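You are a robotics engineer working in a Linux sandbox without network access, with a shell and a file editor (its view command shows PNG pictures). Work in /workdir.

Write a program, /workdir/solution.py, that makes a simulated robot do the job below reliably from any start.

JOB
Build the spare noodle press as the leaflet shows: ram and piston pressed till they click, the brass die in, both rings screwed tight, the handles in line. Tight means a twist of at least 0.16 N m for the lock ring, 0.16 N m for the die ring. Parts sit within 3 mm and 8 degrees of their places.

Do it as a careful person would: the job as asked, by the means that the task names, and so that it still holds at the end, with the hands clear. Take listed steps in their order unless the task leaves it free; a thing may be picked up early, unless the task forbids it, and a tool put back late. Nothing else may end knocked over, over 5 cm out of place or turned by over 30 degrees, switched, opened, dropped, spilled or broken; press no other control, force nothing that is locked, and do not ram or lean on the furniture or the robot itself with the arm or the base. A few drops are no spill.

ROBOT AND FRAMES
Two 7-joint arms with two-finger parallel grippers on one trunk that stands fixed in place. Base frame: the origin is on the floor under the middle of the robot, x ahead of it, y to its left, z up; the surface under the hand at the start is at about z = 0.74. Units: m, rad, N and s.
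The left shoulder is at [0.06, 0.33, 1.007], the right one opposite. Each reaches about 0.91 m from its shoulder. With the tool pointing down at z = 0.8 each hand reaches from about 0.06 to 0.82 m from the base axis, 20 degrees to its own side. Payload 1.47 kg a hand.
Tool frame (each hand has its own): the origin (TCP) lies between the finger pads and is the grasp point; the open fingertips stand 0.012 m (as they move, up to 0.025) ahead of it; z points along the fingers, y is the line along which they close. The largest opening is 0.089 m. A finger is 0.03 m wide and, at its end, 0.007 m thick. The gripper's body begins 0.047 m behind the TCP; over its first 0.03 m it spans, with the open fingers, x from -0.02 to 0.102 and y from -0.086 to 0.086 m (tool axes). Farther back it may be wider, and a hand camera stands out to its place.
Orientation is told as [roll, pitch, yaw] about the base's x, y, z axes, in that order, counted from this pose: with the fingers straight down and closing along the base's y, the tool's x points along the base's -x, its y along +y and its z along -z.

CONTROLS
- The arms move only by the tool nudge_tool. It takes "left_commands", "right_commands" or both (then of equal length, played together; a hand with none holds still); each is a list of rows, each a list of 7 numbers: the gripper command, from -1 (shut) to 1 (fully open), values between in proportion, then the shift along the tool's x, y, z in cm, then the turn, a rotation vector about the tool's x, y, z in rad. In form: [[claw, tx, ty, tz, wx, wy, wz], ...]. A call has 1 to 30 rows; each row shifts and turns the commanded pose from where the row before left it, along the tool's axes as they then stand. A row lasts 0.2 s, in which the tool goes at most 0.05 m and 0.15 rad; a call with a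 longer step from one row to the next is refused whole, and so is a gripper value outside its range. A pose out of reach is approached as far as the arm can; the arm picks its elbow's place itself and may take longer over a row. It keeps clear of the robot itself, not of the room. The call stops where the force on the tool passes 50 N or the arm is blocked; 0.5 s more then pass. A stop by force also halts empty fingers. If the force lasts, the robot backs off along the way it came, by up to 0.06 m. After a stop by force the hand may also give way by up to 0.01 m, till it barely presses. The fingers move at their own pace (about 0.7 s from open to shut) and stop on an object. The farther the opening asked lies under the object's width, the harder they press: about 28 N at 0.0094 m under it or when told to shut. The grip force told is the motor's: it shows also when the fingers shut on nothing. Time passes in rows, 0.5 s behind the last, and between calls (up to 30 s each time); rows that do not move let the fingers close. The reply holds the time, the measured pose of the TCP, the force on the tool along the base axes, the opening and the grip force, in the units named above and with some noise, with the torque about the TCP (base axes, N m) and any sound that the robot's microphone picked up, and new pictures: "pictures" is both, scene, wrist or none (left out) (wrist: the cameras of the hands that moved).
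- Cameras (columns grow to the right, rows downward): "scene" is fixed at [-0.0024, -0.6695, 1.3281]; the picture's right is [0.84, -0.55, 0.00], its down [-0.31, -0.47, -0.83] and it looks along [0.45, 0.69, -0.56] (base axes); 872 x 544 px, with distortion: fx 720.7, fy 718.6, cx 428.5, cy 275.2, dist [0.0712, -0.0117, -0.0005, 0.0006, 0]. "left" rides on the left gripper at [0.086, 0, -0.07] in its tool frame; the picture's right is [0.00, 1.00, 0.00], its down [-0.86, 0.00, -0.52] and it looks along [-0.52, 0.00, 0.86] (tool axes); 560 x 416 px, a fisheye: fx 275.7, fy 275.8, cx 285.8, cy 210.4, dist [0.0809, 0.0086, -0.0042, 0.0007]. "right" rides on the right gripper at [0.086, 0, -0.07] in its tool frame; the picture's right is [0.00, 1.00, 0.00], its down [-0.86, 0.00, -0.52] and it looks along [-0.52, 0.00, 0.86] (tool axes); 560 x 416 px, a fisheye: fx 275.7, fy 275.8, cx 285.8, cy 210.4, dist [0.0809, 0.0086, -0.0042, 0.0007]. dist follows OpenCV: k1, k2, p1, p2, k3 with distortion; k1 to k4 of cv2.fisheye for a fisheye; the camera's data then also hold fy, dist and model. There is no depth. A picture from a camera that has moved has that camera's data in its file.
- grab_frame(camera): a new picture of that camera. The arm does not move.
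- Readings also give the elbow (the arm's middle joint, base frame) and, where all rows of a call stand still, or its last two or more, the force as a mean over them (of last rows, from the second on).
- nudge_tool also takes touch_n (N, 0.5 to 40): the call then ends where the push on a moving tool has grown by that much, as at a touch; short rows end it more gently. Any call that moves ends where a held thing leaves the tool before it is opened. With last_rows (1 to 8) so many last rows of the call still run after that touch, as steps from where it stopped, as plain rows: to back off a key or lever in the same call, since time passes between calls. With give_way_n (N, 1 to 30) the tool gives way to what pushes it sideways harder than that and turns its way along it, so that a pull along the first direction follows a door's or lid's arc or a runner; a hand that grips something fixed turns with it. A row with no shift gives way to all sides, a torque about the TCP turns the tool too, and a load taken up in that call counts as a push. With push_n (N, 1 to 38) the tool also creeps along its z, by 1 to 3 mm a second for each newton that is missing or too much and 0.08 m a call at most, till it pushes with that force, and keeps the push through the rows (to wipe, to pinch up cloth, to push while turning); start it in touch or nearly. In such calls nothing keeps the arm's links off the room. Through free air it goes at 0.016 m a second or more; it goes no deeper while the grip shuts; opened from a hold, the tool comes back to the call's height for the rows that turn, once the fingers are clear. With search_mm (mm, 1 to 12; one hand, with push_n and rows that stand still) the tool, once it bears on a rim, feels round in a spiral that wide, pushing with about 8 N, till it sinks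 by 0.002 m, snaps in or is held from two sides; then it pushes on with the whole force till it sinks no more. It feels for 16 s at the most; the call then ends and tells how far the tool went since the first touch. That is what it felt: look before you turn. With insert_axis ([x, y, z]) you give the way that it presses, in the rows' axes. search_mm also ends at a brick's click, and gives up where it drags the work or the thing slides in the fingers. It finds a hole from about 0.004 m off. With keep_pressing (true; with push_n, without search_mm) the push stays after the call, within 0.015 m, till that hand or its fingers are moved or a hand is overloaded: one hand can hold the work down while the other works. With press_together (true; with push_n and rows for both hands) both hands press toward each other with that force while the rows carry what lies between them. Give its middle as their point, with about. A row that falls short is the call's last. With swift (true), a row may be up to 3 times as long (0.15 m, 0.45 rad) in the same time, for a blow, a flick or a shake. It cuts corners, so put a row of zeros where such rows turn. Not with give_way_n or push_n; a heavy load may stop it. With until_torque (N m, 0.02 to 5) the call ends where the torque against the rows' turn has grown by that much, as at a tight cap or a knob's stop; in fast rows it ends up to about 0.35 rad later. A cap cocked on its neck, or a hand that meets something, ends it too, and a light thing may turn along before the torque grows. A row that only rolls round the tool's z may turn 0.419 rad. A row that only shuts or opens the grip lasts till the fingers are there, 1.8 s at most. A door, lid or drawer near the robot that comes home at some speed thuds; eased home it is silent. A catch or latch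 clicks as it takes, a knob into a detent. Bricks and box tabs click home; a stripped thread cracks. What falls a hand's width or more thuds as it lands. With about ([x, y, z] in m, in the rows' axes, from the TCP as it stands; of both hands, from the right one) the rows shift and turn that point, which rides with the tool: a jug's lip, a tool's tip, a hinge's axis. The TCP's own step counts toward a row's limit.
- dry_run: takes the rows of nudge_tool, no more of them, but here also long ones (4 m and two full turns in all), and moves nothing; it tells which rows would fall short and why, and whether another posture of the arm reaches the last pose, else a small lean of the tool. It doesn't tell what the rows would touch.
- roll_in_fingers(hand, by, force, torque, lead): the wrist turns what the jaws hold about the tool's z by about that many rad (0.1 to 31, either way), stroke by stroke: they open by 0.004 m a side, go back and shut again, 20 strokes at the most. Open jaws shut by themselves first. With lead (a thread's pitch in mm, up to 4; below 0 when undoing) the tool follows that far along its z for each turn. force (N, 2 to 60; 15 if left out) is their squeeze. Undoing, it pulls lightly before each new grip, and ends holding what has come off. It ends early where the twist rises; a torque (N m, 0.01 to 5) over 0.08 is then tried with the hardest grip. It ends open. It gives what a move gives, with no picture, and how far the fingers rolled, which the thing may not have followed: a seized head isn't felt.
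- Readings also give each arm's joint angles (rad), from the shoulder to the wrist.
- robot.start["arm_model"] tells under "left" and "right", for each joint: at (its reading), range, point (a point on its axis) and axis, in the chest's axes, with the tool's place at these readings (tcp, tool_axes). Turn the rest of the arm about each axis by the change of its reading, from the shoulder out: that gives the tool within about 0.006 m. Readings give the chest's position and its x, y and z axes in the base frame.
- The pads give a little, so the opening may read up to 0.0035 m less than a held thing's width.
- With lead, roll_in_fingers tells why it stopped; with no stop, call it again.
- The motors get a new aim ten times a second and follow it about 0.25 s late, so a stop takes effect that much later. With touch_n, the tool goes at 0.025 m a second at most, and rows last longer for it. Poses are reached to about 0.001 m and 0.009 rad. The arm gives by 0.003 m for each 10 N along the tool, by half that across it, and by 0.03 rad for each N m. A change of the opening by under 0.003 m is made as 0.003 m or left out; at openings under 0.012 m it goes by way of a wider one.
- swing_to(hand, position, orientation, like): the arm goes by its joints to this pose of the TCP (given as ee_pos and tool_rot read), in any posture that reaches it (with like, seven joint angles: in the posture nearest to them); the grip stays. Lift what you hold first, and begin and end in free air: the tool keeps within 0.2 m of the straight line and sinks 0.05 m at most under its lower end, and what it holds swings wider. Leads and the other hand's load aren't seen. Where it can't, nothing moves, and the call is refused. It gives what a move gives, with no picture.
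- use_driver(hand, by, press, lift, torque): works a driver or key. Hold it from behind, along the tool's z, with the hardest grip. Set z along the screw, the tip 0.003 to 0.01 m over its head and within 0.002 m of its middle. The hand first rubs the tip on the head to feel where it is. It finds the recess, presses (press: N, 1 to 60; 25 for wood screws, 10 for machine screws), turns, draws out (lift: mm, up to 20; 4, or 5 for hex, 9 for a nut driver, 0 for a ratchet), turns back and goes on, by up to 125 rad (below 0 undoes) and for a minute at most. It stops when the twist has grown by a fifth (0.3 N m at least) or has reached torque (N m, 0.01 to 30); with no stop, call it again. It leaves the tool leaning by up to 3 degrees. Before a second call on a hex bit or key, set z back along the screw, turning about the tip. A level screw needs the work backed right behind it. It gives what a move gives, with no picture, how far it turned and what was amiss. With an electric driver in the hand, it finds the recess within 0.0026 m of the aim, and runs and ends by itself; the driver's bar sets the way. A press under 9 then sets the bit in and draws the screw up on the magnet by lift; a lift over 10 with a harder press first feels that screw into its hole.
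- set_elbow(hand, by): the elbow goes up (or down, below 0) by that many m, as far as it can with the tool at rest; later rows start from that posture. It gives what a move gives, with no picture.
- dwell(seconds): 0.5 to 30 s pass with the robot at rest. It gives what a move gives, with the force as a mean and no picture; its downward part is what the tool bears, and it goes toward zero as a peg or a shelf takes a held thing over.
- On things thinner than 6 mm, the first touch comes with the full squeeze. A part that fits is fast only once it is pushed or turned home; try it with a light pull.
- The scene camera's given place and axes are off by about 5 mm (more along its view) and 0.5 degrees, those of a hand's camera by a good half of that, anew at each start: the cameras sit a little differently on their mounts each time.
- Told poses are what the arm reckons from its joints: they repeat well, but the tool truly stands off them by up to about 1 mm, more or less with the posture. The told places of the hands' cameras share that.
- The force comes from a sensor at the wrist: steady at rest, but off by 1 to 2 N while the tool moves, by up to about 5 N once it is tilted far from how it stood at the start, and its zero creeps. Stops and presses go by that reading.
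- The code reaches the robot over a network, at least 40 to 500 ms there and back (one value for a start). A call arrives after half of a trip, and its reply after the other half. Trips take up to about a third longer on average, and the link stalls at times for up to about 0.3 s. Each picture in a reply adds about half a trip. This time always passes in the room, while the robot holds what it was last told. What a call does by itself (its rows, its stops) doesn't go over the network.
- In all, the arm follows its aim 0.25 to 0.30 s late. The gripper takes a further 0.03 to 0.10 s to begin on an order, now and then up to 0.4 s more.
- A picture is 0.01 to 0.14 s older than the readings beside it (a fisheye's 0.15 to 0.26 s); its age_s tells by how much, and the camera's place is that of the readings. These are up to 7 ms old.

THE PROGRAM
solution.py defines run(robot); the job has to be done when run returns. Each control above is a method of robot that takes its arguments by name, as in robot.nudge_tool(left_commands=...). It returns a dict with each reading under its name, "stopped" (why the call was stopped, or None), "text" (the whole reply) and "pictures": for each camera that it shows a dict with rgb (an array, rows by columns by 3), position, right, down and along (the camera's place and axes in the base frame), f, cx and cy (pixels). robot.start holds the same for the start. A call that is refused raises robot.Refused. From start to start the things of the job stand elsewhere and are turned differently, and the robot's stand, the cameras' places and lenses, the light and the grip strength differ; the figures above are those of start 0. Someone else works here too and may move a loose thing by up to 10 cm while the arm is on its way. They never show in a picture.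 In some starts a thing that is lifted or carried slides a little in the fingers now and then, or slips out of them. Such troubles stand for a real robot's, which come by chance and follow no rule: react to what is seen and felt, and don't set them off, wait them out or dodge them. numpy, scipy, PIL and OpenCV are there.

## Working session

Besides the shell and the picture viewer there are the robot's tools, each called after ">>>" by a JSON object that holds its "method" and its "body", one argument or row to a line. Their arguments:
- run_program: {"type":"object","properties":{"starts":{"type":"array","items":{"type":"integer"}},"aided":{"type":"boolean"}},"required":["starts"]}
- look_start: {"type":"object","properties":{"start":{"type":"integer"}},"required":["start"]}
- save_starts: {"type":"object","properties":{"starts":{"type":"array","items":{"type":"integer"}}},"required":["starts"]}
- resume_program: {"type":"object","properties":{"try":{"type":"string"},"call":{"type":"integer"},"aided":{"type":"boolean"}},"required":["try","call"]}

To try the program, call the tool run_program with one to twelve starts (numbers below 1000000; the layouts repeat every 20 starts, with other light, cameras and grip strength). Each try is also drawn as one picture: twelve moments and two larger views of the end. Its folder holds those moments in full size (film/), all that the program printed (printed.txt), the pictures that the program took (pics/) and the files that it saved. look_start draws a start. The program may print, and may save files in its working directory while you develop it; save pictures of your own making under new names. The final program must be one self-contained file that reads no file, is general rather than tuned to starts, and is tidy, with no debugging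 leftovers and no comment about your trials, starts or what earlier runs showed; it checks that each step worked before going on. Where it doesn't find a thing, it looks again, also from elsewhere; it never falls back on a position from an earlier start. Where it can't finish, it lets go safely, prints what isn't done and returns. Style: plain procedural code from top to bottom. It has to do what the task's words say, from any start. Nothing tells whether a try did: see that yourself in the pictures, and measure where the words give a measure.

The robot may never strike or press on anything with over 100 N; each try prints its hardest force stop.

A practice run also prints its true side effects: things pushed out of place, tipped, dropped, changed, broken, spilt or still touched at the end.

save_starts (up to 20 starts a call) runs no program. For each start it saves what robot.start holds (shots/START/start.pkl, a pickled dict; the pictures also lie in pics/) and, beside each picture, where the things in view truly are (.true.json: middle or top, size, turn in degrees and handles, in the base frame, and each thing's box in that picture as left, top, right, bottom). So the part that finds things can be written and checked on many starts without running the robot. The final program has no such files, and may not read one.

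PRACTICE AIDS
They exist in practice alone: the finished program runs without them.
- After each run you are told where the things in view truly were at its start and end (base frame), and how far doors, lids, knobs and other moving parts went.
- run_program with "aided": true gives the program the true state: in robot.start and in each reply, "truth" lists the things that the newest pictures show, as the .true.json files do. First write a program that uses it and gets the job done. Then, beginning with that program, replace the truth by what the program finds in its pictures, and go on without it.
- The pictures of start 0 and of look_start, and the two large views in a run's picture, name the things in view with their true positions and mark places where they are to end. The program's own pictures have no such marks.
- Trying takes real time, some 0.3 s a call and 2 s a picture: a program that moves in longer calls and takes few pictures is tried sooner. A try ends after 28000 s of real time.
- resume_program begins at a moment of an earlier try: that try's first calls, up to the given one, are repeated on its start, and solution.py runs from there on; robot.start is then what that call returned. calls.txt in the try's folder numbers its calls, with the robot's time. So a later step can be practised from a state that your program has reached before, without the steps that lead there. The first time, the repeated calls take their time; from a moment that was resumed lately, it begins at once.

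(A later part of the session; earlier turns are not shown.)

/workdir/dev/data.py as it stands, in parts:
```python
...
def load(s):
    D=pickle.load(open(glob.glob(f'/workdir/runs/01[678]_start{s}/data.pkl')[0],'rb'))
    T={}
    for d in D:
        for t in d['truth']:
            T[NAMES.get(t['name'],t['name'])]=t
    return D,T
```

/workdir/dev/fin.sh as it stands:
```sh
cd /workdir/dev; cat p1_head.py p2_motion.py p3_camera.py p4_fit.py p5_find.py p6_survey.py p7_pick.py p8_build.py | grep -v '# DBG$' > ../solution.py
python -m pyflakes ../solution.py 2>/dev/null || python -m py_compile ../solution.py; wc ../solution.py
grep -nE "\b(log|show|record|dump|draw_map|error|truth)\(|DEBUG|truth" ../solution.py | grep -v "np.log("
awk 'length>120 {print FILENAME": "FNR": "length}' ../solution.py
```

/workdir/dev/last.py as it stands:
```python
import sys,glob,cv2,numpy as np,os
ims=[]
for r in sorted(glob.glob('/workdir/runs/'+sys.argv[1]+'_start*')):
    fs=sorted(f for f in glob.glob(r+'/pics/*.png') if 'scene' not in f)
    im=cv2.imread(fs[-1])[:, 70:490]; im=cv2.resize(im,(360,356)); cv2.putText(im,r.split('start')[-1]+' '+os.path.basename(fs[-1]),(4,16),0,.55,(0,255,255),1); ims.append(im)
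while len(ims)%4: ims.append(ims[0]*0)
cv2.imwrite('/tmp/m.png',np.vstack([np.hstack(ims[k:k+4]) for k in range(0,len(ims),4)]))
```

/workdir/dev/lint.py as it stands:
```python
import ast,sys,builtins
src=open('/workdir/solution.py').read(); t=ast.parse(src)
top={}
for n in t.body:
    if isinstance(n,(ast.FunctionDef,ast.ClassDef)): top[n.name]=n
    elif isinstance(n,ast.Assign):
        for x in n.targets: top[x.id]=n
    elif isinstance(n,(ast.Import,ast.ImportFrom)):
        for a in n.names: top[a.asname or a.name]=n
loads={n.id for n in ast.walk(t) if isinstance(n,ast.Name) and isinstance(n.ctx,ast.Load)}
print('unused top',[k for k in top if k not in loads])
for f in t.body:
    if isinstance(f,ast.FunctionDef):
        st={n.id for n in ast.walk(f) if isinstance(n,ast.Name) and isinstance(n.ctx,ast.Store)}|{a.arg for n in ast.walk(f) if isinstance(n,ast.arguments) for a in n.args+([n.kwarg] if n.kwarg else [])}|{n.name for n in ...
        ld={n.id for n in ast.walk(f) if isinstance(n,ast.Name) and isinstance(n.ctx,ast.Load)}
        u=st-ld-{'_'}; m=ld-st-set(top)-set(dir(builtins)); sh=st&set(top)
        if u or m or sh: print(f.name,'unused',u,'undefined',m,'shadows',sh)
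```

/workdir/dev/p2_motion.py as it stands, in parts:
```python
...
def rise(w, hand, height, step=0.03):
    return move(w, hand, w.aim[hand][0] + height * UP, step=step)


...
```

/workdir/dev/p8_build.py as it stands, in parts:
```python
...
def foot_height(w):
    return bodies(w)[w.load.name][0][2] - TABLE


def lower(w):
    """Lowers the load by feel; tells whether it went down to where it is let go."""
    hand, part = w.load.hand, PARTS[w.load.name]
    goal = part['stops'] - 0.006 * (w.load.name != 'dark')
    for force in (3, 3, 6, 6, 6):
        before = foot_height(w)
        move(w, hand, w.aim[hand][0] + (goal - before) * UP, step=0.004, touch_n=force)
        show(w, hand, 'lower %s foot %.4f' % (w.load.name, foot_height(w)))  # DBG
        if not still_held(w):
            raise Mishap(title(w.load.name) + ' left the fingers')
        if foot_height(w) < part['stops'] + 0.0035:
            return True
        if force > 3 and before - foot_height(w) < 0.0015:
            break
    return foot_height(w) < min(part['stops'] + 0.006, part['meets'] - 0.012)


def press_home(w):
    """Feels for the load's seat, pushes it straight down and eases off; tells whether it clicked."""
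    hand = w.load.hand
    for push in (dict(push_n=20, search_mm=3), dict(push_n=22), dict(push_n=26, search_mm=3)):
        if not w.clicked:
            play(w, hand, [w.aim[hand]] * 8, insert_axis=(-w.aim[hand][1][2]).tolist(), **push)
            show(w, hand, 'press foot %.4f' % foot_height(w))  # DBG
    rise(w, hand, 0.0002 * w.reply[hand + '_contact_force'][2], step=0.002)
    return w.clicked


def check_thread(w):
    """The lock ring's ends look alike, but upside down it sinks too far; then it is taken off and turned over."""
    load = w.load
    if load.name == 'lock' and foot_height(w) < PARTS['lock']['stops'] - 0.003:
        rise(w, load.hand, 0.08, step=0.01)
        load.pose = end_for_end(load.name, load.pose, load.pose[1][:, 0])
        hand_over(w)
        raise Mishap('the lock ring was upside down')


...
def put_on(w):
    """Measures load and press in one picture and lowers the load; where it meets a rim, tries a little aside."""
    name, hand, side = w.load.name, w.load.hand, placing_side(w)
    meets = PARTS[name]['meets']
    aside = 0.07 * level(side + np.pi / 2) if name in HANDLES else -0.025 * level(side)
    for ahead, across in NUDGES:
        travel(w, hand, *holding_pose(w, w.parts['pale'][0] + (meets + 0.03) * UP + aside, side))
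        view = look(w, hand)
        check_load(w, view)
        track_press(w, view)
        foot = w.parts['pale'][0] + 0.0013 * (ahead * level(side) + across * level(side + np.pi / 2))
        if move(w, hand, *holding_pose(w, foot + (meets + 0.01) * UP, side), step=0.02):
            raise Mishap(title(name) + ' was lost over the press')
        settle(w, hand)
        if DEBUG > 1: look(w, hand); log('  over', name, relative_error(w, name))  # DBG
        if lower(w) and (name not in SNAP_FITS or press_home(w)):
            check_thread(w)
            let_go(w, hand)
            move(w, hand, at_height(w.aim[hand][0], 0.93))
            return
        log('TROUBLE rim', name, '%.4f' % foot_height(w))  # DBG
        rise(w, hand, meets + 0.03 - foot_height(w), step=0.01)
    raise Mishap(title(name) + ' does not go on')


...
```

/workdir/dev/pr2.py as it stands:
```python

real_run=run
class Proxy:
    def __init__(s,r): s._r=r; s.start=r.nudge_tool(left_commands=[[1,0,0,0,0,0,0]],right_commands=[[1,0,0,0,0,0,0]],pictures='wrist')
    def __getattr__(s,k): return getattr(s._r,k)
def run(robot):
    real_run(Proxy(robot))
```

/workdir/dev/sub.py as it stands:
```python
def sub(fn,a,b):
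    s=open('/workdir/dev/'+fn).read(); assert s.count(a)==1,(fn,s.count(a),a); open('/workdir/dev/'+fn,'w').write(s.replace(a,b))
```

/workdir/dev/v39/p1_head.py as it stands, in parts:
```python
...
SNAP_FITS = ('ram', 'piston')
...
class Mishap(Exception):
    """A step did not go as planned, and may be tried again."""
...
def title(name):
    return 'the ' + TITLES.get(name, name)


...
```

```bash
cd /workdir/runs; echo old: $(ls -d 02[3-9]_start* | wc -l); grep -HE "TROUBLE rim (piston|ram)" 02[3-9]_start*/log.txt | sed 's/\/log.txt:TROUBLE rim//' | tr '\n' ';'; echo; echo mid:; grep -HE "TROUBLE rim (piston|ram)" 03[0-8]_start*/log.txt | sed 's/\/log.txt:TROUBLE rim//' | tr '\n' ';'; echo; grep -A8 "^def press_home" ../dev/v29/p8_build.py; for r in 02[3-9]_start*; do grep -E "^   (lower piston|press) foot 0\.(09|10)" $r/log.txt | awk '{printf "%s ", ($1=="lower")?"L"$4:$3}'; echo -n "| "; done; echo;  for r in 04[01]_start*; do grep -E "^   (lower piston|press) foot 0\.(09|10)" $r/log.txt | head -4| awk '{printf "%s ", ($1=="lower")?"L"$4:$3}'; echo -n "| "; done
```

```text
old: 34
023_start66 ram 0.014537880266902725;023_start66 ram 0.014162487353365005;023_start66 ram 0.014461863541985864;028_start84 ram 0.0162;029_start89 piston 0.0941;
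mid:

def press_home(w):
    """Pushes the load straight down; tells whether it clicked."""
    hand = w.load.hand
    for force in (20, 24, 28):
        if not w.clicked:
            play(w, hand, [w.aim[hand]] * 8, push_n=force, insert_axis=(-w.aim[hand][1][2]).tolist())
            show(w, hand, 'press foot %.4f' % foot_height(w))  # DBG
    rise(w, hand, 0.004, step=0.002)
    return w.clicked
| | L0.1057 L0.1056 0.0993 | L0.1041 L0.1037 0.0955 | L0.1048 L0.1045 0.0943 | L0.1051 L0.1049 0.0978 | L0.1048 L0.1034 0.0966 | | L0.1043 L0.1041 0.0965 | L0.1041 L0.1039 0.0965 | | | | | L0.1060 0.0965 | L0.1053 0.0978 | L0.1057 0.0958 | L0.1059 0.0980 | L0.1053 0.0964 | L0.1057 0.0969 | L0.1050 0.0969 | L0.1051 0.0945 | L0.1055 0.0950 | L0.1058 0.0980 | L0.1059 0.0972 | L0.1054 0.0974 | L0.1051 0.0977 | L0.1064 0.0952 | L0.1054 0.0956 | L0.1054 0.0979 | L0.1052 0.0974 | L0.1051 0.1004 0.0986 0.0939 L0.1056 0.0958 | L0.1063 0.0977 | L0.1048 0.0975 | 
L0.1058 0.1015 0.0965 | L0.1054 0.1011 0.0928 | L0.1050 0.1012 0.0968 | L0.1055 0.0976 | L0.1057 0.0974 | L0.1048 0.1014 0.0945 | L0.1052 0.1016 0.0953 | L0.1061 0.0976 | L0.1066 0.0991 | L0.1052 0.1018 0.0962 | L0.1054 0.0973 | L0.1054 0.1015 0.0922 | L0.1052 0.0977 | L0.1051 0.0946 | L0.1054 0.0982 | L0.1048 0.0973 | L0.1056 0.0976 | L0.1053 0.0947 | L0.1055 0.1009 0.0996 0.0995 | L0.1056 0.1014 0.0936 | L0.1056 0.0976 | L0.1058 0.1018 0.0975 | 
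```

```bash
cd /workdir/dev; python - <<'E'
from sub import sub
sub('p8_build.py','''    """Feels for the load's seat, pushes it straight down and eases off; tells whether it clicked."""
    hand = w.load.hand
    for push in (dict(push_n=20, search_mm=3), dict(push_n=22), dict(push_n=26, search_mm=3)):
''','''    """Pushes the load straight down till it clicks, feeling for its seat if need be, and eases off."""
    hand = w.load.hand
    for push in (dict(push_n=20), dict(push_n=22, search_mm=3), dict(push_n=26)):
''')
sub('p8_build.py','''    rise(w, hand, 0.0002 * w.reply[hand + '_contact_force'][2], step=0.002)
    return w.clicked
''','''    if not w.clicked:
        rise(w, hand, 0.04, step=0.01)
        raise Mishap(title(w.load.name) + ' does not click')
    rise(w, hand, 0.0002 * w.reply[hand + '_contact_force'][2], step=0.002)
''')
sub('p8_build.py','''    if load.name == 'lock' and foot_height(w) <''','''    if foot_height(w) <''')
sub('p8_build.py','''        if lower(w) and (name not in SNAP_FITS or press_home(w)):
            check_thread(w)
''','''        if lower(w):
            if name in SNAP_FITS:
                press_home(w)
            elif name == 'lock':
                check_thread(w)
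''')
E
sh probe.sh pr2.py
```

```text
(no output)
```

>>> {"method": "resume_program", "body": {
  "try": "036_start78",
  "call": 146,
  "aided": true
}}

```text
start 78: the program ran to its end; ended at 1232 s after 397 calls; force stops 0; side effects: none; picture: runs/042_start78/film.png
truly, at the start (base frame, m): pale wooden handle middle [0.41, -0.088, 0.749], turned -13.0 degrees; pipe barrel middle [0.542, -0.333, 0.792], turned -123.0 degrees; dark wooden handle middle [0.375, 0.085, 0.749], turned -176.0 degrees; ribbed sleeve middle [0.361, -0.204, 0.759], turned 2.0 degrees; brass noodle die middle [0.337, -0.282, 0.747], turned -163.0 degrees; wooden ram middle [0.657, 0.149, 0.754], turned 96.0 degrees; piston head middle [0.58, 0.08, 0.748], turned 44.0 degrees; lock ring middle [0.52, -0.217, 0.748], turned 122.0 degrees; die ring middle [0.602, 0.264, 0.751], turned -28.0 degrees; slotted ribbon die middle [0.34, -0.37, 0.747], turned -60.0 degrees; leaflet middle [0.746, -0.15, 0.873], turned -96.0 degrees
truly, at the end (base frame, m): pale wooden handle middle [0.417, -0.087, 0.749], turned -22.0 degrees; pipe barrel middle [0.417, -0.086, 0.81], turned 35.0 degrees; dark wooden handle middle [0.417, -0.087, 0.773], turned 159.0 degrees; ribbed sleeve middle [0.417, -0.086, 0.801], turned 75.0 degrees; brass noodle die middle [0.417, -0.086, 0.863], turned 57.0 degrees; lock ring middle [0.417, -0.086, 0.828], turned 175.0 degrees; die ring middle [0.417, -0.086, 0.863], turned 170.0 degrees; slotted ribbon die middle [0.34, -0.37, 0.747], turned -60.0 degrees; pink mesh rack middle [0.335, -0.565, 0.75], turned -90.0 degrees; pink mesh rack middle [0.535, -0.635, 0.75], turned -70.0 degrees; bamboo spacer middle [0.28, -0.75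, 0.757], turned -90.0 degrees
TROUBLE the lock ring was upside down 753.6 ([0.45, 0.221, 1.002], 1)
TROUBLE the handles could not be pinched in line 859.1 ([0.413, -0.087, 0.834], 0)
TROUBLE rim cap 0.1274
TROUBLE rim cap 0.1276
The noodle press is built.
```

>>> {"method": "resume_program", "body": {
  "try": "036_start92",
  "call": 148,
  "aided": true
}}

```text
start 92: the program ran to its end; ended at 1114 s after 366 calls; force stops 0; side effects: none; picture: runs/043_start92/film.png
truly, at the start (base frame, m): pale wooden handle middle [0.529, -0.096, 0.749], turned 4.0 degrees; pipe barrel middle [0.675, -0.464, 0.792], turned 156.0 degrees; dark wooden handle middle [0.34, -0.023, 0.749], turned -87.0 degrees; ribbed sleeve middle [0.474, -0.182, 0.759], turned -3.0 degrees; brass noodle die middle [0.607, -0.297, 0.747], turned -124.0 degrees; wooden ram middle [0.67, 0.18, 0.754], turned -71.0 degrees; piston head middle [0.49, -0.27, 0.748], turned 35.0 degrees; lock ring middle [0.33, -0.279, 0.748], turned 177.0 degrees; die ring middle [0.531, 0.145, 0.751], turned 118.0 degrees; slotted ribbon die middle [0.39, -0.47, 0.747], turned -60.0 degrees
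truly, at the end (base frame, m): pale wooden handle middle [0.483, -0.002, 0.749], turned -46.0 degrees; pipe barrel middle [0.483, -0.002, 0.81], turned -110.0 degrees; dark wooden handle middle [0.483, -0.002, 0.773], turned -45.0 degrees; ribbed sleeve middle [0.483, -0.001, 0.801], turned 166.0 degrees; brass noodle die middle [0.483, -0.002, 0.863], turned -128.0 degrees; lock ring middle [0.483, -0.002, 0.828], turned 155.0 degrees; die ring middle [0.483, -0.002, 0.863], turned -3.0 degrees; slotted ribbon die middle [0.39, -0.47, 0.747], turned -60.0 degrees; pink mesh rack middle [0.385, -0.665, 0.75], turned -90.0 degrees
truly, parts that move: light switch rocker turns from -7 (shut) to 7 (open) degrees: 7 at the start, 7 to 7 on the way, 7 at the end
TROUBLE the brass die is not where it was 816.4 ([0.668, -0.211, 0.747], 180)
The noodle press is built.
```

```bash
cd /workdir/runs; grep -hE "^   (lower piston|press|lower die) foot|^TROUBLE" 04[23]_start*/log.txt | sed -E 's/ q \[[^]]*\]//; s/stopped in row [0-9]+ \((left|right) hand\)//; s/stops so far.*N//' | cut -c1-170
```

```text
   press foot 0.0054 t 488.6 r [0.4111, -0.0864, 0.848] F [-4.7, -3.2, 19.3] T [-0.22, 0.26, -0.01] gap 0.0285 28.0  heard: snap | 
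   lower piston foot 0.1044 t 564.2 r [0.4122, -0.0878, 0.875] F [-0.5, -0.2, 0.9] T [-0.05, 0.05, 0.01] gap 0.0295 27.7 : the force on the tool changed by as muc 
   press foot 0.0963 t 566.7 r [0.4133, -0.0871, 0.8669] F [-8.3, -3.2, 19.7] T [-0.16, 0.22, 0.02] gap 0.0295 27.5  heard: snap | 
TROUBLE the lock ring was upside down 753.6 ([0.45, 0.221, 1.002], 1)
TROUBLE the handles could not be pinched in line 859.1 ([0.413, -0.087, 0.834], 0)
   lower die foot 0.1160 t 1036.5 l [0.4173, -0.0865, 0.8866] F [0.7, -0.1, 0.1] T [-0.01, 0.08, -0.01] gap 0.0375 27.4 : the force on the tool changed by as much 
TROUBLE rim cap 0.1274
TROUBLE rim cap 0.1276
   press foot 0.0051 t 473.8 r [0.4823, 0.001, 0.8494] F [-5.5, -3.9, 19.8] T [-0.15, 0.15, -0.01] gap 0.0284 28.1  heard: snap | 
   lower piston foot 0.1040 t 541.3 l [0.4849, 0.0009, 0.8712] F [0.1, -1.0, 0.5] T [-0.03, 0.01, 0.02] gap 0.0296 27.8 : the force on the tool changed by as much 
   press foot 0.0964 t 543.6 l [0.4854, 0.0007, 0.8637] F [-6.6, 4.9, 19.8] T [0.19, 0.2, 0.01] gap 0.0296 27.7  heard: snap | 
TROUBLE the brass die is not where it was 816.4 ([0.668, -0.211, 0.747], 180)
   lower die foot 0.1186 t 929.4 l [0.4835, -0.0008, 0.8895] F [0.2, -0.3, -0.4] T [0.04, 0.07, 0.02] gap 0.0376 27.4 : the force on the tool changed by as much 
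```

```bash
cd /workdir/runs; grep -B22 -A3 "could not be pinched" 042_start78/log.txt | grep -vE "find " | sed -E 's/stopped in row [0-9]+ \((left|right) hand\)//; s/stops so far.*N//; s/array//' | cut -c1-230 | head -24; grep -hE "holding t" 04[0-3]_start*/log.txt | sed -E 's/.*gap ([0-9.]+).*/\1/' | sort -n | uniq -c | tr '\n' ' '; grep -h "press yaw" 04[0-3]_start*/log.txt | awk '$3!="None"{a=$3<0?-$3:$3; h[int(a)]++} END{for(k in h) printf "%s:%d ",k,h[k]}'
```

```text
look 60 tour  left t 805.5 cpu 13
look 61 tour  left t 809.1 cpu 13
plan lock left merit 0.012 room 0.034 stretch 0.323 twist 0.28 lean 0.00 roll 0.00 open 0.071
look 62 pick_up lock left t 818.1 cpu 15
  track lock edges 0.73 moved [1.231 0.91  0.   ] err (([0.2, 0.1, 0. ]), 0)
look 63 pick_up lock left t 823.5 cpu 15
  track lock edges 0.70 moved [-0.206 -0.219  0.   ] err (([-0. , -0.1,  0. ]), 0)
look 64 pick_up lock left t 826.5 cpu 15
  held lock err (([-0. ,  0.3, -0. ]), 0)
   gripped t 826.5 l [0.3714, 0.2403, 0.766] F [0.5, -0.3, 0.0] T [0.04, 0.08, -0.01] gap 0.0485 27.6 q [-1.2 -0.7  1.6  2.7  1.1  0.8 -0.5]  
look 65 put_on lock left t 833.4 cpu 15
  load lock edges 0.64 side 0.2 [-0.72   0.144  0.327] [-0.002 -0.013 -0.001] err (([ 0.1, -0.3,  0. ]), 1)
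  track barrel edges 0.55 moved [ 0.4   -0.632  0.   ] err (([ 0.1, -0.1,  0. ]), 0)
  press yaw -0.2
   lower lock foot 0.0863 t 838.4 l [0.4136, -0.0869, 0.8523] F [0.3, -0.5, 0.6] T [0.04, 0.08, -0.01] gap 0.0485 27.6 q [-1.2 -1.   1.8  1.8  1.   1.3  0.4] : the force on the tool changed by as muc 
look 66 add_part lock left t 842.4 cpu 15
  seated lock edges 0.61 colour 0.83 off 0.4
   not holding t 859.1 l [0.3073, -0.0393, 0.7813] F [0.5, 0.8, 1.7] T [-0.09, 0.11, -0.01] gap 0.0695 0.1 q [-1.  -0.4  2.2  2.6  0.  -0.  -2.4] : the force on the tool changed by as muc 
PRINT Mishap: the handles could not be pinched in line
TROUBLE the handles could not be pinched in line 859.1 ([0.413, -0.087, 0.834], 0)
look 67 tour  right t 875.6 cpu 16
look 68 tour  right t 880.3 cpu 16
look 69 tour  right t 883.8 cpu 16
      2 0.0294       5 0.0295      20 0.0296      12 0.0297       1 0.0299       5 0.03       3 0.0301       1 0.0695 0:252 1:55 2:1 
```

```bash
cd /workdir/dev; sh fin.sh; python lint.py; mkdir -p v44; cp p[1-9]_*.py v44/; cp ../solution.py v44/solution.py; grep -nE "open\(|import|print\(" ../solution.py; sed -n '/^def press_home/,/^def hover/p' ../solution.py
```

```text
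 1498  9089 70275 ../solution.py
69:# log(red / green), log(blue / green) and log brightness, all counted from the table's
unused top ['run']
get_ready unused {'again', 'name'} undefined set() shadows set()
stand_clear unused {'name', 'again'} undefined set() shadows set()
11:from types import SimpleNamespace
13:import cv2
14:import numpy as np
15:from scipy import ndimage
16:from scipy.optimize import least_squares
17:from scipy.spatial.transform import Rotation
1460:            print(f'Mishap: {mishap}')
1476:    print(f'Stopping, as {impasse}. Not done: {", ".join(undone) or "move the hands clear"}.')
1481:        print(f'The hands could not be put away: {trouble}')
1498:    print('The noodle press is built.')
def press_home(w):
    """Pushes the load straight down till it clicks, feeling for its seat if need be, and eases off."""
    hand = w.load.hand
    for push in (dict(push_n=20), dict(push_n=22, search_mm=3), dict(push_n=26)):
        if not w.clicked:
            play(w, hand, [w.aim[hand]] * 8, insert_axis=(-w.aim[hand][1][2]).tolist(), **push)
    if not w.clicked:
        rise(w, hand, 0.04, step=0.01)
        raise Mishap(title(w.load.name) + ' does not click')
    rise(w, hand, 0.0002 * w.reply[hand + '_contact_force'][2], step=0.002)


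def check_thread(w):
    """The lock ring's ends look alike, but upside down it sinks too far; then it is taken off and turned over."""
    load = w.load
    if foot_height(w) < PARTS['lock']['stops'] - 0.003:
        rise(w, load.hand, 0.08, step=0.01)
        load.pose = end_for_end(load.name, load.pose, load.pose[1][:, 0])
        hand_over(w)
        raise Mishap('the lock ring was upside down')


def placing_side(w):
    """The camera's bearing that suits the arm best for putting the load on; a handle goes on in line."""
    name, hand = w.load.name, w.load.hand
    centre, turn = w.parts['pale']
    sides = bearing(turn[:, 0]) + np.radians([0, 180] if name in HANDLES else np.arange(0, 360, 15))
    spheres, obstacles = hand_spheres(PARTS[name]['width'] + 0.02), posts(w, without=w.built)
    merits = [pose_merit(hand, *holding_pose(w, centre + PARTS[name]['stops'] * UP, side), spheres, obstacles)
              - 0.001 * abs(wrap(side - camera_side(w.aim[hand][1]))) for side in sides]
    return sides[np.argmax(merits)]


def put_on(w):
    """Measures load and press in one picture and lowers the load; where it meets a rim, tries a little aside."""
    name, hand, side = w.load.name, w.load.hand, placing_side(w)
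    meets = PARTS[name]['meets']
    aside = 0.07 * level(side + np.pi / 2) if name in HANDLES else -0.025 * level(side)
    for ahead, across in NUDGES:
        travel(w, hand, *holding_pose(w, w.parts['pale'][0] + (meets + 0.03) * UP + aside, side))
        view = look(w, hand)
        check_load(w, view)
        track_press(w, view)
        foot = w.parts['pale'][0] + 0.0013 * (ahead * level(side) + across * level(side + np.pi / 2))
        if move(w, hand, *holding_pose(w, foot + (meets + 0.01) * UP, side), step=0.02):
            raise Mishap(title(name) + ' was lost over the press')
        settle(w, hand)
        if lower(w):
            if name in SNAP_FITS:
                press_home(w)
            elif name == 'lock':
                check_thread(w)
            let_go(w, hand)
            move(w, hand, at_height(w.aim[hand][0], 0.93))
            return
        rise(w, hand, meets + 0.03 - foot_height(w), step=0.01)
    raise Mishap(title(name) + ' does not go on')


def hover(w, hand, opening):
```

>>> {"method": "run_program", "body": {
  "starts": [133,134,135,136,137,138,139,140,141,142,143,144]
}}

```text
start 133: the program ran to its end; ended at 593 s after 256 calls; force stops 0; side effects: none; picture: runs/044_start133/film.png
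truly, at the start (base frame, m): pale wooden handle middle [0.505, -0.004, 0.749], turned -76.0 degrees; pipe barrel middle [0.512, -0.339, 0.792], turned -114.0 degrees; dark wooden handle middle [0.409, 0.263, 0.749], turned -143.0 degrees; ribbed sleeve middle [0.334, -0.146, 0.759], turned -119.0 degrees; brass noodle die middle [0.381, -0.06, 0.747], turned 28.0 degrees; wooden ram middle [0.61, 0.272, 0.754], turned 24.0 degrees; piston head middle [0.61, -0.068, 0.748], turned 123.0 degrees; lock ring middle [0.584, -0.226, 0.748], turned 117.0 degrees; die ring middle [0.653, 0.153, 0.751], turned 128.0 degrees; slotted ribbon die middle [0.39, -0.32, 0.747], turned -60.0 degrees
truly, at the end (base frame, m): pale wooden handle middle [0.507, -0.004, 0.749], turned -76.0 degrees; pipe barrel middle [0.507, -0.004, 0.81], turned 161.0 degrees; dark wooden handle middle [0.507, -0.004, 0.773], turned 105.0 degrees; ribbed sleeve middle [0.507, -0.004, 0.801], turned -119.0 degrees; brass noodle die middle [0.507, -0.003, 0.863], turned 27.0 degrees; lock ring middle [0.507, -0.004, 0.828], turned 21.0 degrees; die ring middle [0.507, -0.004, 0.863], turned 113.0 degrees; pink mesh rack middle [0.385, -0.515, 0.75], turned -90.0 degrees; slotted ribbon die middle [0.39, -0.32, 0.747], turned -60.0 degrees; bamboo spacer middle [0.33, -0.7, 0.757], turned -90.0 degrees; pink mesh rack middle [0.585, -0.585, 0.75], turned -70.0 degrees
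The noodle press is built.

start 134: the program ran to its end; ended at 772 s after 324 calls; force stops 0; side effects: none; picture: runs/044_start134/film.png
truly, at the start (base frame, m): pale wooden handle middle [0.394, -0.191, 0.749], turned 5.0 degrees; pipe barrel middle [0.611, -0.172, 0.792], turned -113.0 degrees; dark wooden handle middle [0.329, 0.053, 0.749], turned -112.0 degrees; ribbed sleeve middle [0.516, -0.375, 0.759], turned 98.0 degrees; brass noodle die middle [0.571, -0.027, 0.747], turned -67.0 degrees; wooden ram middle [0.336, 0.277, 0.754], turned 117.0 degrees; piston head middle [0.464, 0.082, 0.748], turned 145.0 degrees; lock ring middle [0.527, -0.291, 0.748], turned -114.0 degrees; die ring middle [0.496, -0.095, 0.751], turned 56.0 degrees; slotted ribbon die middle [0.39, -0.37, 0.747], turned -60.0 degrees
truly, at the end (base frame, m): pale wooden handle middle [0.403, -0.061, 0.749], turned 31.0 degrees; pipe barrel middle [0.403, -0.061, 0.81], turned 23.0 degrees; dark wooden handle middle [0.403, -0.061, 0.773], turned -149.0 degrees; ribbed sleeve middle [0.402, -0.061, 0.801], turned 98.0 degrees; brass noodle die middle [0.403, -0.061, 0.863], turned -65.0 degrees; lock ring middle [0.403, -0.061, 0.828], turned -1.0 degrees; die ring middle [0.403, -0.061, 0.863], turned 48.0 degrees; slotted ribbon die middle [0.39, -0.37, 0.747], turned -60.0 degrees; pink mesh rack middle [0.385, -0.565, 0.75], turned -90.0 degrees; bamboo spacer middle [0.33, -0.75, 0.757], turned -90.0 degrees; pink mesh rack middle [0.585, -0.635, 0.75], turned -70.0 degrees
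Mishap: the ram is not where it was
The noodle press is built.

start 135: the program ran to its end; ended at 797 s after 311 calls; force stops 0; side effects: none; picture: runs/044_start135/film.png
truly, at the start (base frame, m): pale wooden handle middle [0.653, 0.017, 0.749], turned -90.0 degrees; pipe barrel middle [0.543, -0.299, 0.792], turned 47.0 degrees; dark wooden handle middle [0.361, 0.186, 0.749], turned -71.0 degrees; ribbed sleeve middle [0.327, -0.068, 0.759], turned 130.0 degrees; brass noodle die middle [0.46, -0.061, 0.747], turned -130.0 degrees; wooden ram middle [0.566, 0.022, 0.754], turned -4.0 degrees; piston head middle [0.488, 0.052, 0.748], turned 150.0 degrees; lock ring middle [0.446, -0.234, 0.748], turned -17.0 degrees; die ring middle [0.617, 0.248, 0.751], turned 102.0 degrees; slotted ribbon die middle [0.39, -0.37, 0.747], turned -60.0 degrees
truly, at the end (base frame, m): pale wooden handle middle [0.385, -0.143, 0.749], turned -106.0 degrees; pipe barrel middle [0.384, -0.143, 0.81], turned 141.0 degrees; dark wooden handle middle [0.384, -0.143, 0.773], turned -106.0 degrees; ribbed sleeve middle [0.384, -0.142, 0.801], turned 126.0 degrees; brass noodle die middle [0.385, -0.143, 0.863], turned -131.0 degrees; lock ring middle [0.384, -0.143, 0.828], turned 64.0 degrees; die ring middle [0.384, -0.143, 0.863], turned 75.0 degrees; slotted ribbon die middle [0.39, -0.37, 0.747], turned -60.0 degrees; pink mesh rack middle [0.385, -0.565, 0.75], turned -90.0 degrees; bamboo spacer middle [0.33, -0.75, 0.757], turned -90.0 degrees; pink mesh rack middle [0.585, -0.635, 0.75], turned -70.0 degrees
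Mishap: the ram is not where it was
The noodle press is built.

start 136: the program ran to its end; ended at 683 s after 292 calls; force stops 0; side effects: none; picture: runs/044_start136/film.png
truly, at the start (base frame, m): pale wooden handle middle [0.397, -0.039, 0.749], turned -100.0 degrees; pipe barrel middle [0.577, -0.155, 0.792], turned -138.0 degrees; dark wooden handle middle [0.272, -0.001, 0.749], turned 80.0 degrees; ribbed sleeve middle [0.514, -0.041, 0.759], turned 154.0 degrees; brass noodle die middle [0.321, -0.247, 0.747], turned 102.0 degrees; wooden ram middle [0.481, 0.176, 0.754], turned 162.0 degrees; piston head middle [0.614, -0.048, 0.748], turned -20.0 degrees; lock ring middle [0.414, -0.266, 0.748], turned 121.0 degrees; die ring middle [0.695, 0.287, 0.751], turned -159.0 degrees; slotted ribbon die middle [0.34, -0.32, 0.747], turned -60.0 degrees; leaflet middle [0.756, -0.073, 0.873], turned -90.0 degrees; pink mesh rack middle [0.335, -0.515, 0.75], turned -90.0 degrees
truly, at the end (base frame, m): pale wooden handle middle [0.399, -0.037, 0.749], turned -97.0 degrees; pipe barrel middle [0.399, -0.038, 0.81], turned 14.0 degrees; dark wooden handle middle [0.399, -0.037, 0.773], turned 84.0 degrees; ribbed sleeve middle [0.399, -0.037, 0.801], turned 159.0 degrees; brass noodle die middle [0.398, -0.037, 0.864], turned 111.0 degrees; lock ring middle [0.399, -0.038, 0.828], turned -106.0 degrees; die ring middle [0.399, -0.038, 0.863], turned -179.0 degrees; pink mesh rack middle [0.335, -0.515, 0.75], turned -90.0 degrees; slotted ribbon die middle [0.34, -0.32, 0.747], turned -60.0 degrees; bamboo spacer middle [0.28, -0.7, 0.757], turned -90.0 degrees; pink mesh rack middle [0.535, -0.585, 0.75], turned -70.0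 degrees; tower foot middle [0.43, -0.8, 0.796], turned -90.0 degrees
Mishap: the barrel was lost as it was lifted
The noodle press is built.

start 137: the program ran to its end; ended at 643 s after 251 calls; force stops 0; side effects: none; picture: runs/044_start137/film.png
truly, at the start (base frame, m): pale wooden handle middle [0.479, -0.053, 0.749], turned -17.0 degrees; pipe barrel middle [0.556, -0.194, 0.792], turned 156.0 degrees; dark wooden handle middle [0.288, 0.165, 0.749], turned -89.0 degrees; ribbed sleeve middle [0.621, -0.286, 0.759], turned -26.0 degrees; brass noodle die middle [0.48, 0.081, 0.747], turned 36.0 degrees; wooden ram middle [0.669, -0.059, 0.754], turned 167.0 degrees; piston head middle [0.471, 0.242, 0.748], turned 25.0 degrees; lock ring middle [0.363, -0.218, 0.748], turned 136.0 degrees; die ring middle [0.591, 0.119, 0.751], turned -154.0 degrees; slotted ribbon die middle [0.39, -0.32, 0.747], turned -60.0 degrees; leaflet middle [0.817, -0.034, 0.873], turned -92.0 degrees
truly, at the end (base frame, m): pale wooden handle middle [0.481, -0.057, 0.749], turned -19.0 degrees; pipe barrel middle [0.481, -0.056, 0.81], turned -158.0 degrees; dark wooden handle middle [0.481, -0.056, 0.773], turned -18.0 degrees; ribbed sleeve middle [0.481, -0.056, 0.801], turned -32.0 degrees; brass noodle die middle [0.481, -0.056, 0.863], turned 32.0 degrees; lock ring middle [0.481, -0.056, 0.828], turned 167.0 degrees; die ring middle [0.481, -0.056, 0.863], turned -173.0 degrees; pink mesh rack middle [0.385, -0.515, 0.75], turned -90.0 degrees; slotted ribbon die middle [0.39, -0.32, 0.747], turned -60.0 degrees; bamboo spacer middle [0.33, -0.7, 0.757], turned -90.0 degrees; pink mesh rack middle [0.585, -0.585, 0.75], turned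 -70.0 degrees
The noodle press is built.

start 138: the program ran to its end; ended at 595 s after 261 calls; force stops 0; side effects: none; picture: runs/044_start138/film.png
truly, at the start (base frame, m): pale wooden handle middle [0.41, -0.088, 0.749], turned -13.0 degrees; pipe barrel middle [0.542, -0.333, 0.792], turned -123.0 degrees; dark wooden handle middle [0.375, 0.085, 0.749], turned -176.0 degrees; ribbed sleeve middle [0.361, -0.204, 0.759], turned 2.0 degrees; brass noodle die middle [0.337, -0.282, 0.747], turned -163.0 degrees; wooden ram middle [0.657, 0.149, 0.754], turned 96.0 degrees; piston head middle [0.58, 0.08, 0.748], turned 44.0 degrees; lock ring middle [0.52, -0.217, 0.748], turned 122.0 degrees; die ring middle [0.602, 0.264, 0.751], turned -28.0 degrees; slotted ribbon die middle [0.34, -0.37, 0.747], turned -60.0 degrees; leaflet middle [0.746, -0.15, 0.873], turned -96.0 degrees
truly, at the end (base frame, m): pale wooden handle middle [0.413, -0.09, 0.749], turned -14.0 degrees; pipe barrel middle [0.413, -0.089, 0.81], turned -173.0 degrees; dark wooden handle middle [0.413, -0.089, 0.773], turned 166.0 degrees; ribbed sleeve middle [0.413, -0.09, 0.801], turned 1.0 degrees; brass noodle die middle [0.413, -0.089, 0.863], turned -162.0 degrees; lock ring middle [0.413, -0.089, 0.828], turned 57.0 degrees; die ring middle [0.413, -0.089, 0.863], turned -43.0 degrees; slotted ribbon die middle [0.34, -0.37, 0.747], turned -60.0 degrees; pink mesh rack middle [0.335, -0.565, 0.75], turned -90.0 degrees; pink mesh rack middle [0.535, -0.635, 0.75], turned -70.0 degrees; bamboo spacer middle [0.28, -0.75, 0.757], turned -90.0 degrees
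The noodle press is built.

start 139: the program ran to its end; ended at 618 s after 274 calls; force stops 0; side effects: none; picture: runs/044_start139/film.png
truly, at the start (base frame, m): pale wooden handle middle [0.411, -0.227, 0.749], turned 89.0 degrees; pipe barrel middle [0.603, -0.329, 0.792], turned -83.0 degrees; dark wooden handle middle [0.411, 0.076, 0.749], turned -83.0 degrees; ribbed sleeve middle [0.322, -0.25, 0.759], turned 122.0 degrees; brass noodle die middle [0.526, -0.282, 0.747], turned 159.0 degrees; wooden ram middle [0.542, -0.151, 0.754], turned 43.0 degrees; piston head middle [0.325, -0.118, 0.748], turned -139.0 degrees; lock ring middle [0.547, -0.429, 0.748], turned 125.0 degrees; die ring middle [0.634, 0.071, 0.751], turned -110.0 degrees; slotted ribbon die middle [0.39, -0.47, 0.747], turned -60.0 degrees; pink mesh rack middle [0.385, -0.665, 0.75], turned -90.0 degrees
truly, at the end (base frame, m): pale wooden handle middle [0.526, 0.0, 0.749], turned 61.0 degrees; pipe barrel middle [0.525, -0.001, 0.81], turned 111.0 degrees; dark wooden handle middle [0.525, 0.0, 0.773], turned -119.0 degrees; ribbed sleeve middle [0.525, -0.001, 0.801], turned 122.0 degrees; brass noodle die middle [0.526, -0.001, 0.864], turned 159.0 degrees; lock ring middle [0.525, -0.001, 0.828], turned -59.0 degrees; die ring middle [0.525, -0.001, 0.863], turned -120.0 degrees; slotted ribbon die middle [0.39, -0.47, 0.747], turned -60.0 degrees; pink mesh rack middle [0.385, -0.665, 0.75], turned -90.0 degrees
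The noodle press is built.

start 140: the program ran to its end; ended at 674 s after 270 calls; force stops 0; side effects: none; picture: runs/044_start140/film.png
truly, at the start (base frame, m): pale wooden handle middle [0.356, -0.057, 0.749], turned 173.0 degrees; pipe barrel middle [0.383, -0.202, 0.792], turned -29.0 degrees; dark wooden handle middle [0.255, 0.147, 0.749], turned 98.0 degrees; ribbed sleeve middle [0.562, -0.142, 0.759], turned -156.0 degrees; brass noodle die middle [0.268, -0.254, 0.747], turned -145.0 degrees; wooden ram middle [0.48, 0.257, 0.754], turned -130.0 degrees; piston head middle [0.569, 0.254, 0.748], turned -175.0 degrees; lock ring middle [0.554, -0.021, 0.748], turned -175.0 degrees; die ring middle [0.447, 0.066, 0.751], turned 157.0 degrees; slotted ribbon die middle [0.34, -0.32, 0.747], turned -60.0 degrees; leaflet middle [0.735, 0.068, 0.873], turned -93.0 degrees
truly, at the end (base frame, m): pale wooden handle middle [0.36, -0.056, 0.749], turned 178.0 degrees; pipe barrel middle [0.36, -0.055, 0.81], turned 131.0 degrees; dark wooden handle middle [0.361, -0.055, 0.773], turned 178.0 degrees; ribbed sleeve middle [0.36, -0.055, 0.801], turned -145.0 degrees; brass noodle die middle [0.36, -0.055, 0.863], turned -146.0 degrees; lock ring middle [0.36, -0.055, 0.828], turned -39.0 degrees; die ring middle [0.36, -0.055, 0.863], turned 144.0 degrees; pink mesh rack middle [0.335, -0.515, 0.75], turned -90.0 degrees; slotted ribbon die middle [0.34, -0.32, 0.747], turned -60.0 degrees; bamboo spacer middle [0.28, -0.7, 0.757], turned -90.0 degrees; pink mesh rack middle [0.535, -0.585, 0.75], turned -70.0 degrees; tower foot middle [0.43, -0.8, 0.796], turned -90.0 degrees
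truly, parts that move: light switch rocker turns from -7 (shut) to 7 (open) degrees: 7 at the start, 7 to 7 on the way, 7 at the end
The noodle press is built.

start 141: the program ran to its end; ended at 679 s after 272 calls; force stops 0; side effects: none; picture: runs/044_start141/film.png
truly, at the start (base frame, m): pale wooden handle middle [0.527, -0.168, 0.749], turned 164.0 degrees; pipe barrel middle [0.574, 0.09, 0.792], turned -123.0 degrees; dark wooden handle middle [0.448, 0.072, 0.749], turned 92.0 degrees; ribbed sleeve middle [0.611, -0.288, 0.759], turned -161.0 degrees; brass noodle die middle [0.53, -0.298, 0.747], turned 145.0 degrees; wooden ram middle [0.367, 0.278, 0.754], turned -157.0 degrees; piston head middle [0.619, 0.294, 0.748], turned -43.0 degrees; lock ring middle [0.316, -0.139, 0.748], turned -122.0 degrees; die ring middle [0.476, 0.304, 0.751], turned -13.0 degrees; slotted ribbon die middle [0.39, -0.32, 0.747], turned -60.0 degrees; leaflet middle [0.808, -0.087, 0.873], turned -86.0 degrees
truly, at the end (base frame, m): pale wooden handle middle [0.325, 0.104, 0.749], turned -89.0 degrees; pipe barrel middle [0.325, 0.103, 0.81], turned 81.0 degrees; dark wooden handle middle [0.325, 0.103, 0.773], turned 91.0 degrees; ribbed sleeve middle [0.325, 0.103, 0.801], turned -167.0 degrees; brass noodle die middle [0.326, 0.103, 0.863], turned 146.0 degrees; lock ring middle [0.325, 0.103, 0.828], turned 64.0 degrees; die ring middle [0.325, 0.103, 0.863], turned -29.0 degrees; pink mesh rack middle [0.385, -0.515, 0.75], turned -90.0 degrees; slotted ribbon die middle [0.39, -0.32, 0.747], turned -60.0 degrees; bamboo spacer middle [0.33, -0.7, 0.757], turned -90.0 degrees; pink mesh rack middle [0.585, -0.585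, 0.75], turned -70.0 degrees
The noodle press is built.

start 142: the program ran to its end; ended at 679 s after 298 calls; force stops 0; side effects: none; picture: runs/044_start142/film.png
truly, at the start (base frame, m): pale wooden handle middle [0.461, 0.082, 0.749], turned 166.0 degrees; pipe barrel middle [0.431, -0.102, 0.792], turned 18.0 degrees; dark wooden handle middle [0.322, 0.317, 0.749], turned -111.0 degrees; ribbed sleeve middle [0.567, -0.104, 0.759], turned -82.0 degrees; brass noodle die middle [0.557, -0.368, 0.747], turned 37.0 degrees; wooden ram middle [0.51, 0.308, 0.754], turned 116.0 degrees; piston head middle [0.602, 0.221, 0.748], turned 162.0 degrees; lock ring middle [0.297, -0.039, 0.748], turned 151.0 degrees; die ring middle [0.624, 0.292, 0.751], turned -8.0 degrees; slotted ribbon die middle [0.34, -0.27, 0.747], turned -60.0 degrees; leaflet middle [0.764, -0.014, 0.873], turned -93.0 degrees
truly, at the end (base frame, m): pale wooden handle middle [0.462, 0.08, 0.749], turned 165.0 degrees; pipe barrel middle [0.462, 0.081, 0.81], turned -61.0 degrees; dark wooden handle middle [0.463, 0.081, 0.773], turned 166.0 degrees; ribbed sleeve middle [0.462, 0.081, 0.801], turned -90.0 degrees; brass noodle die middle [0.462, 0.081, 0.864], turned 37.0 degrees; lock ring middle [0.462, 0.081, 0.828], turned 56.0 degrees; die ring middle [0.462, 0.081, 0.863], turned -22.0 degrees; pink mesh rack middle [0.335, -0.465, 0.75], turned -90.0 degrees; bamboo spacer middle [0.28, -0.65, 0.757], turned -90.0 degrees; slotted ribbon die middle [0.34, -0.27, 0.747], turned -60.0 degrees; pink mesh rack middle [0.535, -0.535, 0.75], turned -70.0 degrees; tower foot middle [0.43, -0.75, 0.796], turned -90.0 degrees
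Mishap: the sleeve is not where it was
The noodle press is built.

start 143: the program ran to its end; ended at 722 s after 276 calls; force stops 0; side effects: none; picture: runs/044_start143/film.png
truly, at the start (base frame, m): pale wooden handle middle [0.592, -0.19, 0.749], turned 8.0 degrees; pipe barrel middle [0.426, -0.321, 0.792], turned 21.0 degrees; dark wooden handle middle [0.459, 0.112, 0.749], turned -83.0 degrees; ribbed sleeve middle [0.509, -0.29, 0.759], turned -75.0 degrees; brass noodle die middle [0.489, -0.085, 0.747], turned -158.0 degrees; wooden ram middle [0.69, -0.008, 0.754], turned 161.0 degrees; piston head middle [0.731, 0.221, 0.748], turned -61.0 degrees; lock ring middle [0.613, -0.382, 0.748], turned 114.0 degrees; die ring middle [0.585, 0.065, 0.751], turned -8.0 degrees; slotted ribbon die middle [0.49, -0.42, 0.747], turned -60.0 degrees; pink mesh rack middle [0.485, -0.615, 0.75], turned -90.0 degrees
truly, at the end (base frame, m): pale wooden handle middle [0.403, -0.064, 0.749], turned 90.0 degrees; pipe barrel middle [0.404, -0.064, 0.81], turned -26.0 degrees; dark wooden handle middle [0.403, -0.064, 0.773], turned -89.0 degrees; ribbed sleeve middle [0.403, -0.064, 0.801], turned -82.0 degrees; brass noodle die middle [0.404, -0.064, 0.863], turned -156.0 degrees; lock ring middle [0.404, -0.064, 0.828], turned 59.0 degrees; die ring middle [0.404, -0.064, 0.863], turned -20.0 degrees; slotted ribbon die middle [0.49, -0.42, 0.747], turned -60.0 degrees; pink mesh rack middle [0.485, -0.615, 0.75], turned -90.0 degrees; bamboo spacer middle [0.43, -0.8, 0.757], turned -90.0 degrees
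The noodle press is built.

start 144: the program ran to its end; ended at 635 s after 270 calls; force stops 0; side effects: none; picture: runs/044_start144/film.png
truly, at the start (base frame, m): pale wooden handle middle [0.488, -0.108, 0.749], turned 91.0 degrees; pipe barrel middle [0.626, -0.178, 0.792], turned 156.0 degrees; dark wooden handle middle [0.36, -0.027, 0.749], turned -84.0 degrees; ribbed sleeve middle [0.547, -0.416, 0.759], turned 169.0 degrees; brass noodle die middle [0.622, -0.289, 0.747], turned 166.0 degrees; wooden ram middle [0.504, 0.158, 0.754], turned -111.0 degrees; piston head middle [0.459, 0.086, 0.748], turned -129.0 degrees; lock ring middle [0.337, -0.308, 0.748], turned -16.0 degrees; die ring middle [0.606, -0.016, 0.751], turned 72.0 degrees; slotted ribbon die middle [0.39, -0.47, 0.747], turned -60.0 degrees
truly, at the end (base frame, m): pale wooden handle middle [0.505, -0.02, 0.749], turned 60.0 degrees; pipe barrel middle [0.504, -0.02, 0.81], turned -130.0 degrees; dark wooden handle middle [0.504, -0.02, 0.773], turned -119.0 degrees; ribbed sleeve middle [0.504, -0.021, 0.801], turned 166.0 degrees; brass noodle die middle [0.505, -0.021, 0.863], turned 168.0 degrees; lock ring middle [0.504, -0.02, 0.828], turned 45.0 degrees; die ring middle [0.505, -0.02, 0.863], turned 61.0 degrees; slotted ribbon die middle [0.39, -0.47, 0.747], turned -60.0 degrees; pink mesh rack middle [0.385, -0.665, 0.75], turned -90.0 degrees
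The noodle press is built.
```

```bash
cd /workdir/dev; python last.py 044; cmp ../solution.py ../runs/044_start144/solution.py && echo "solution.py is the file that ran"
```

```text
solution.py is the file that ran
```

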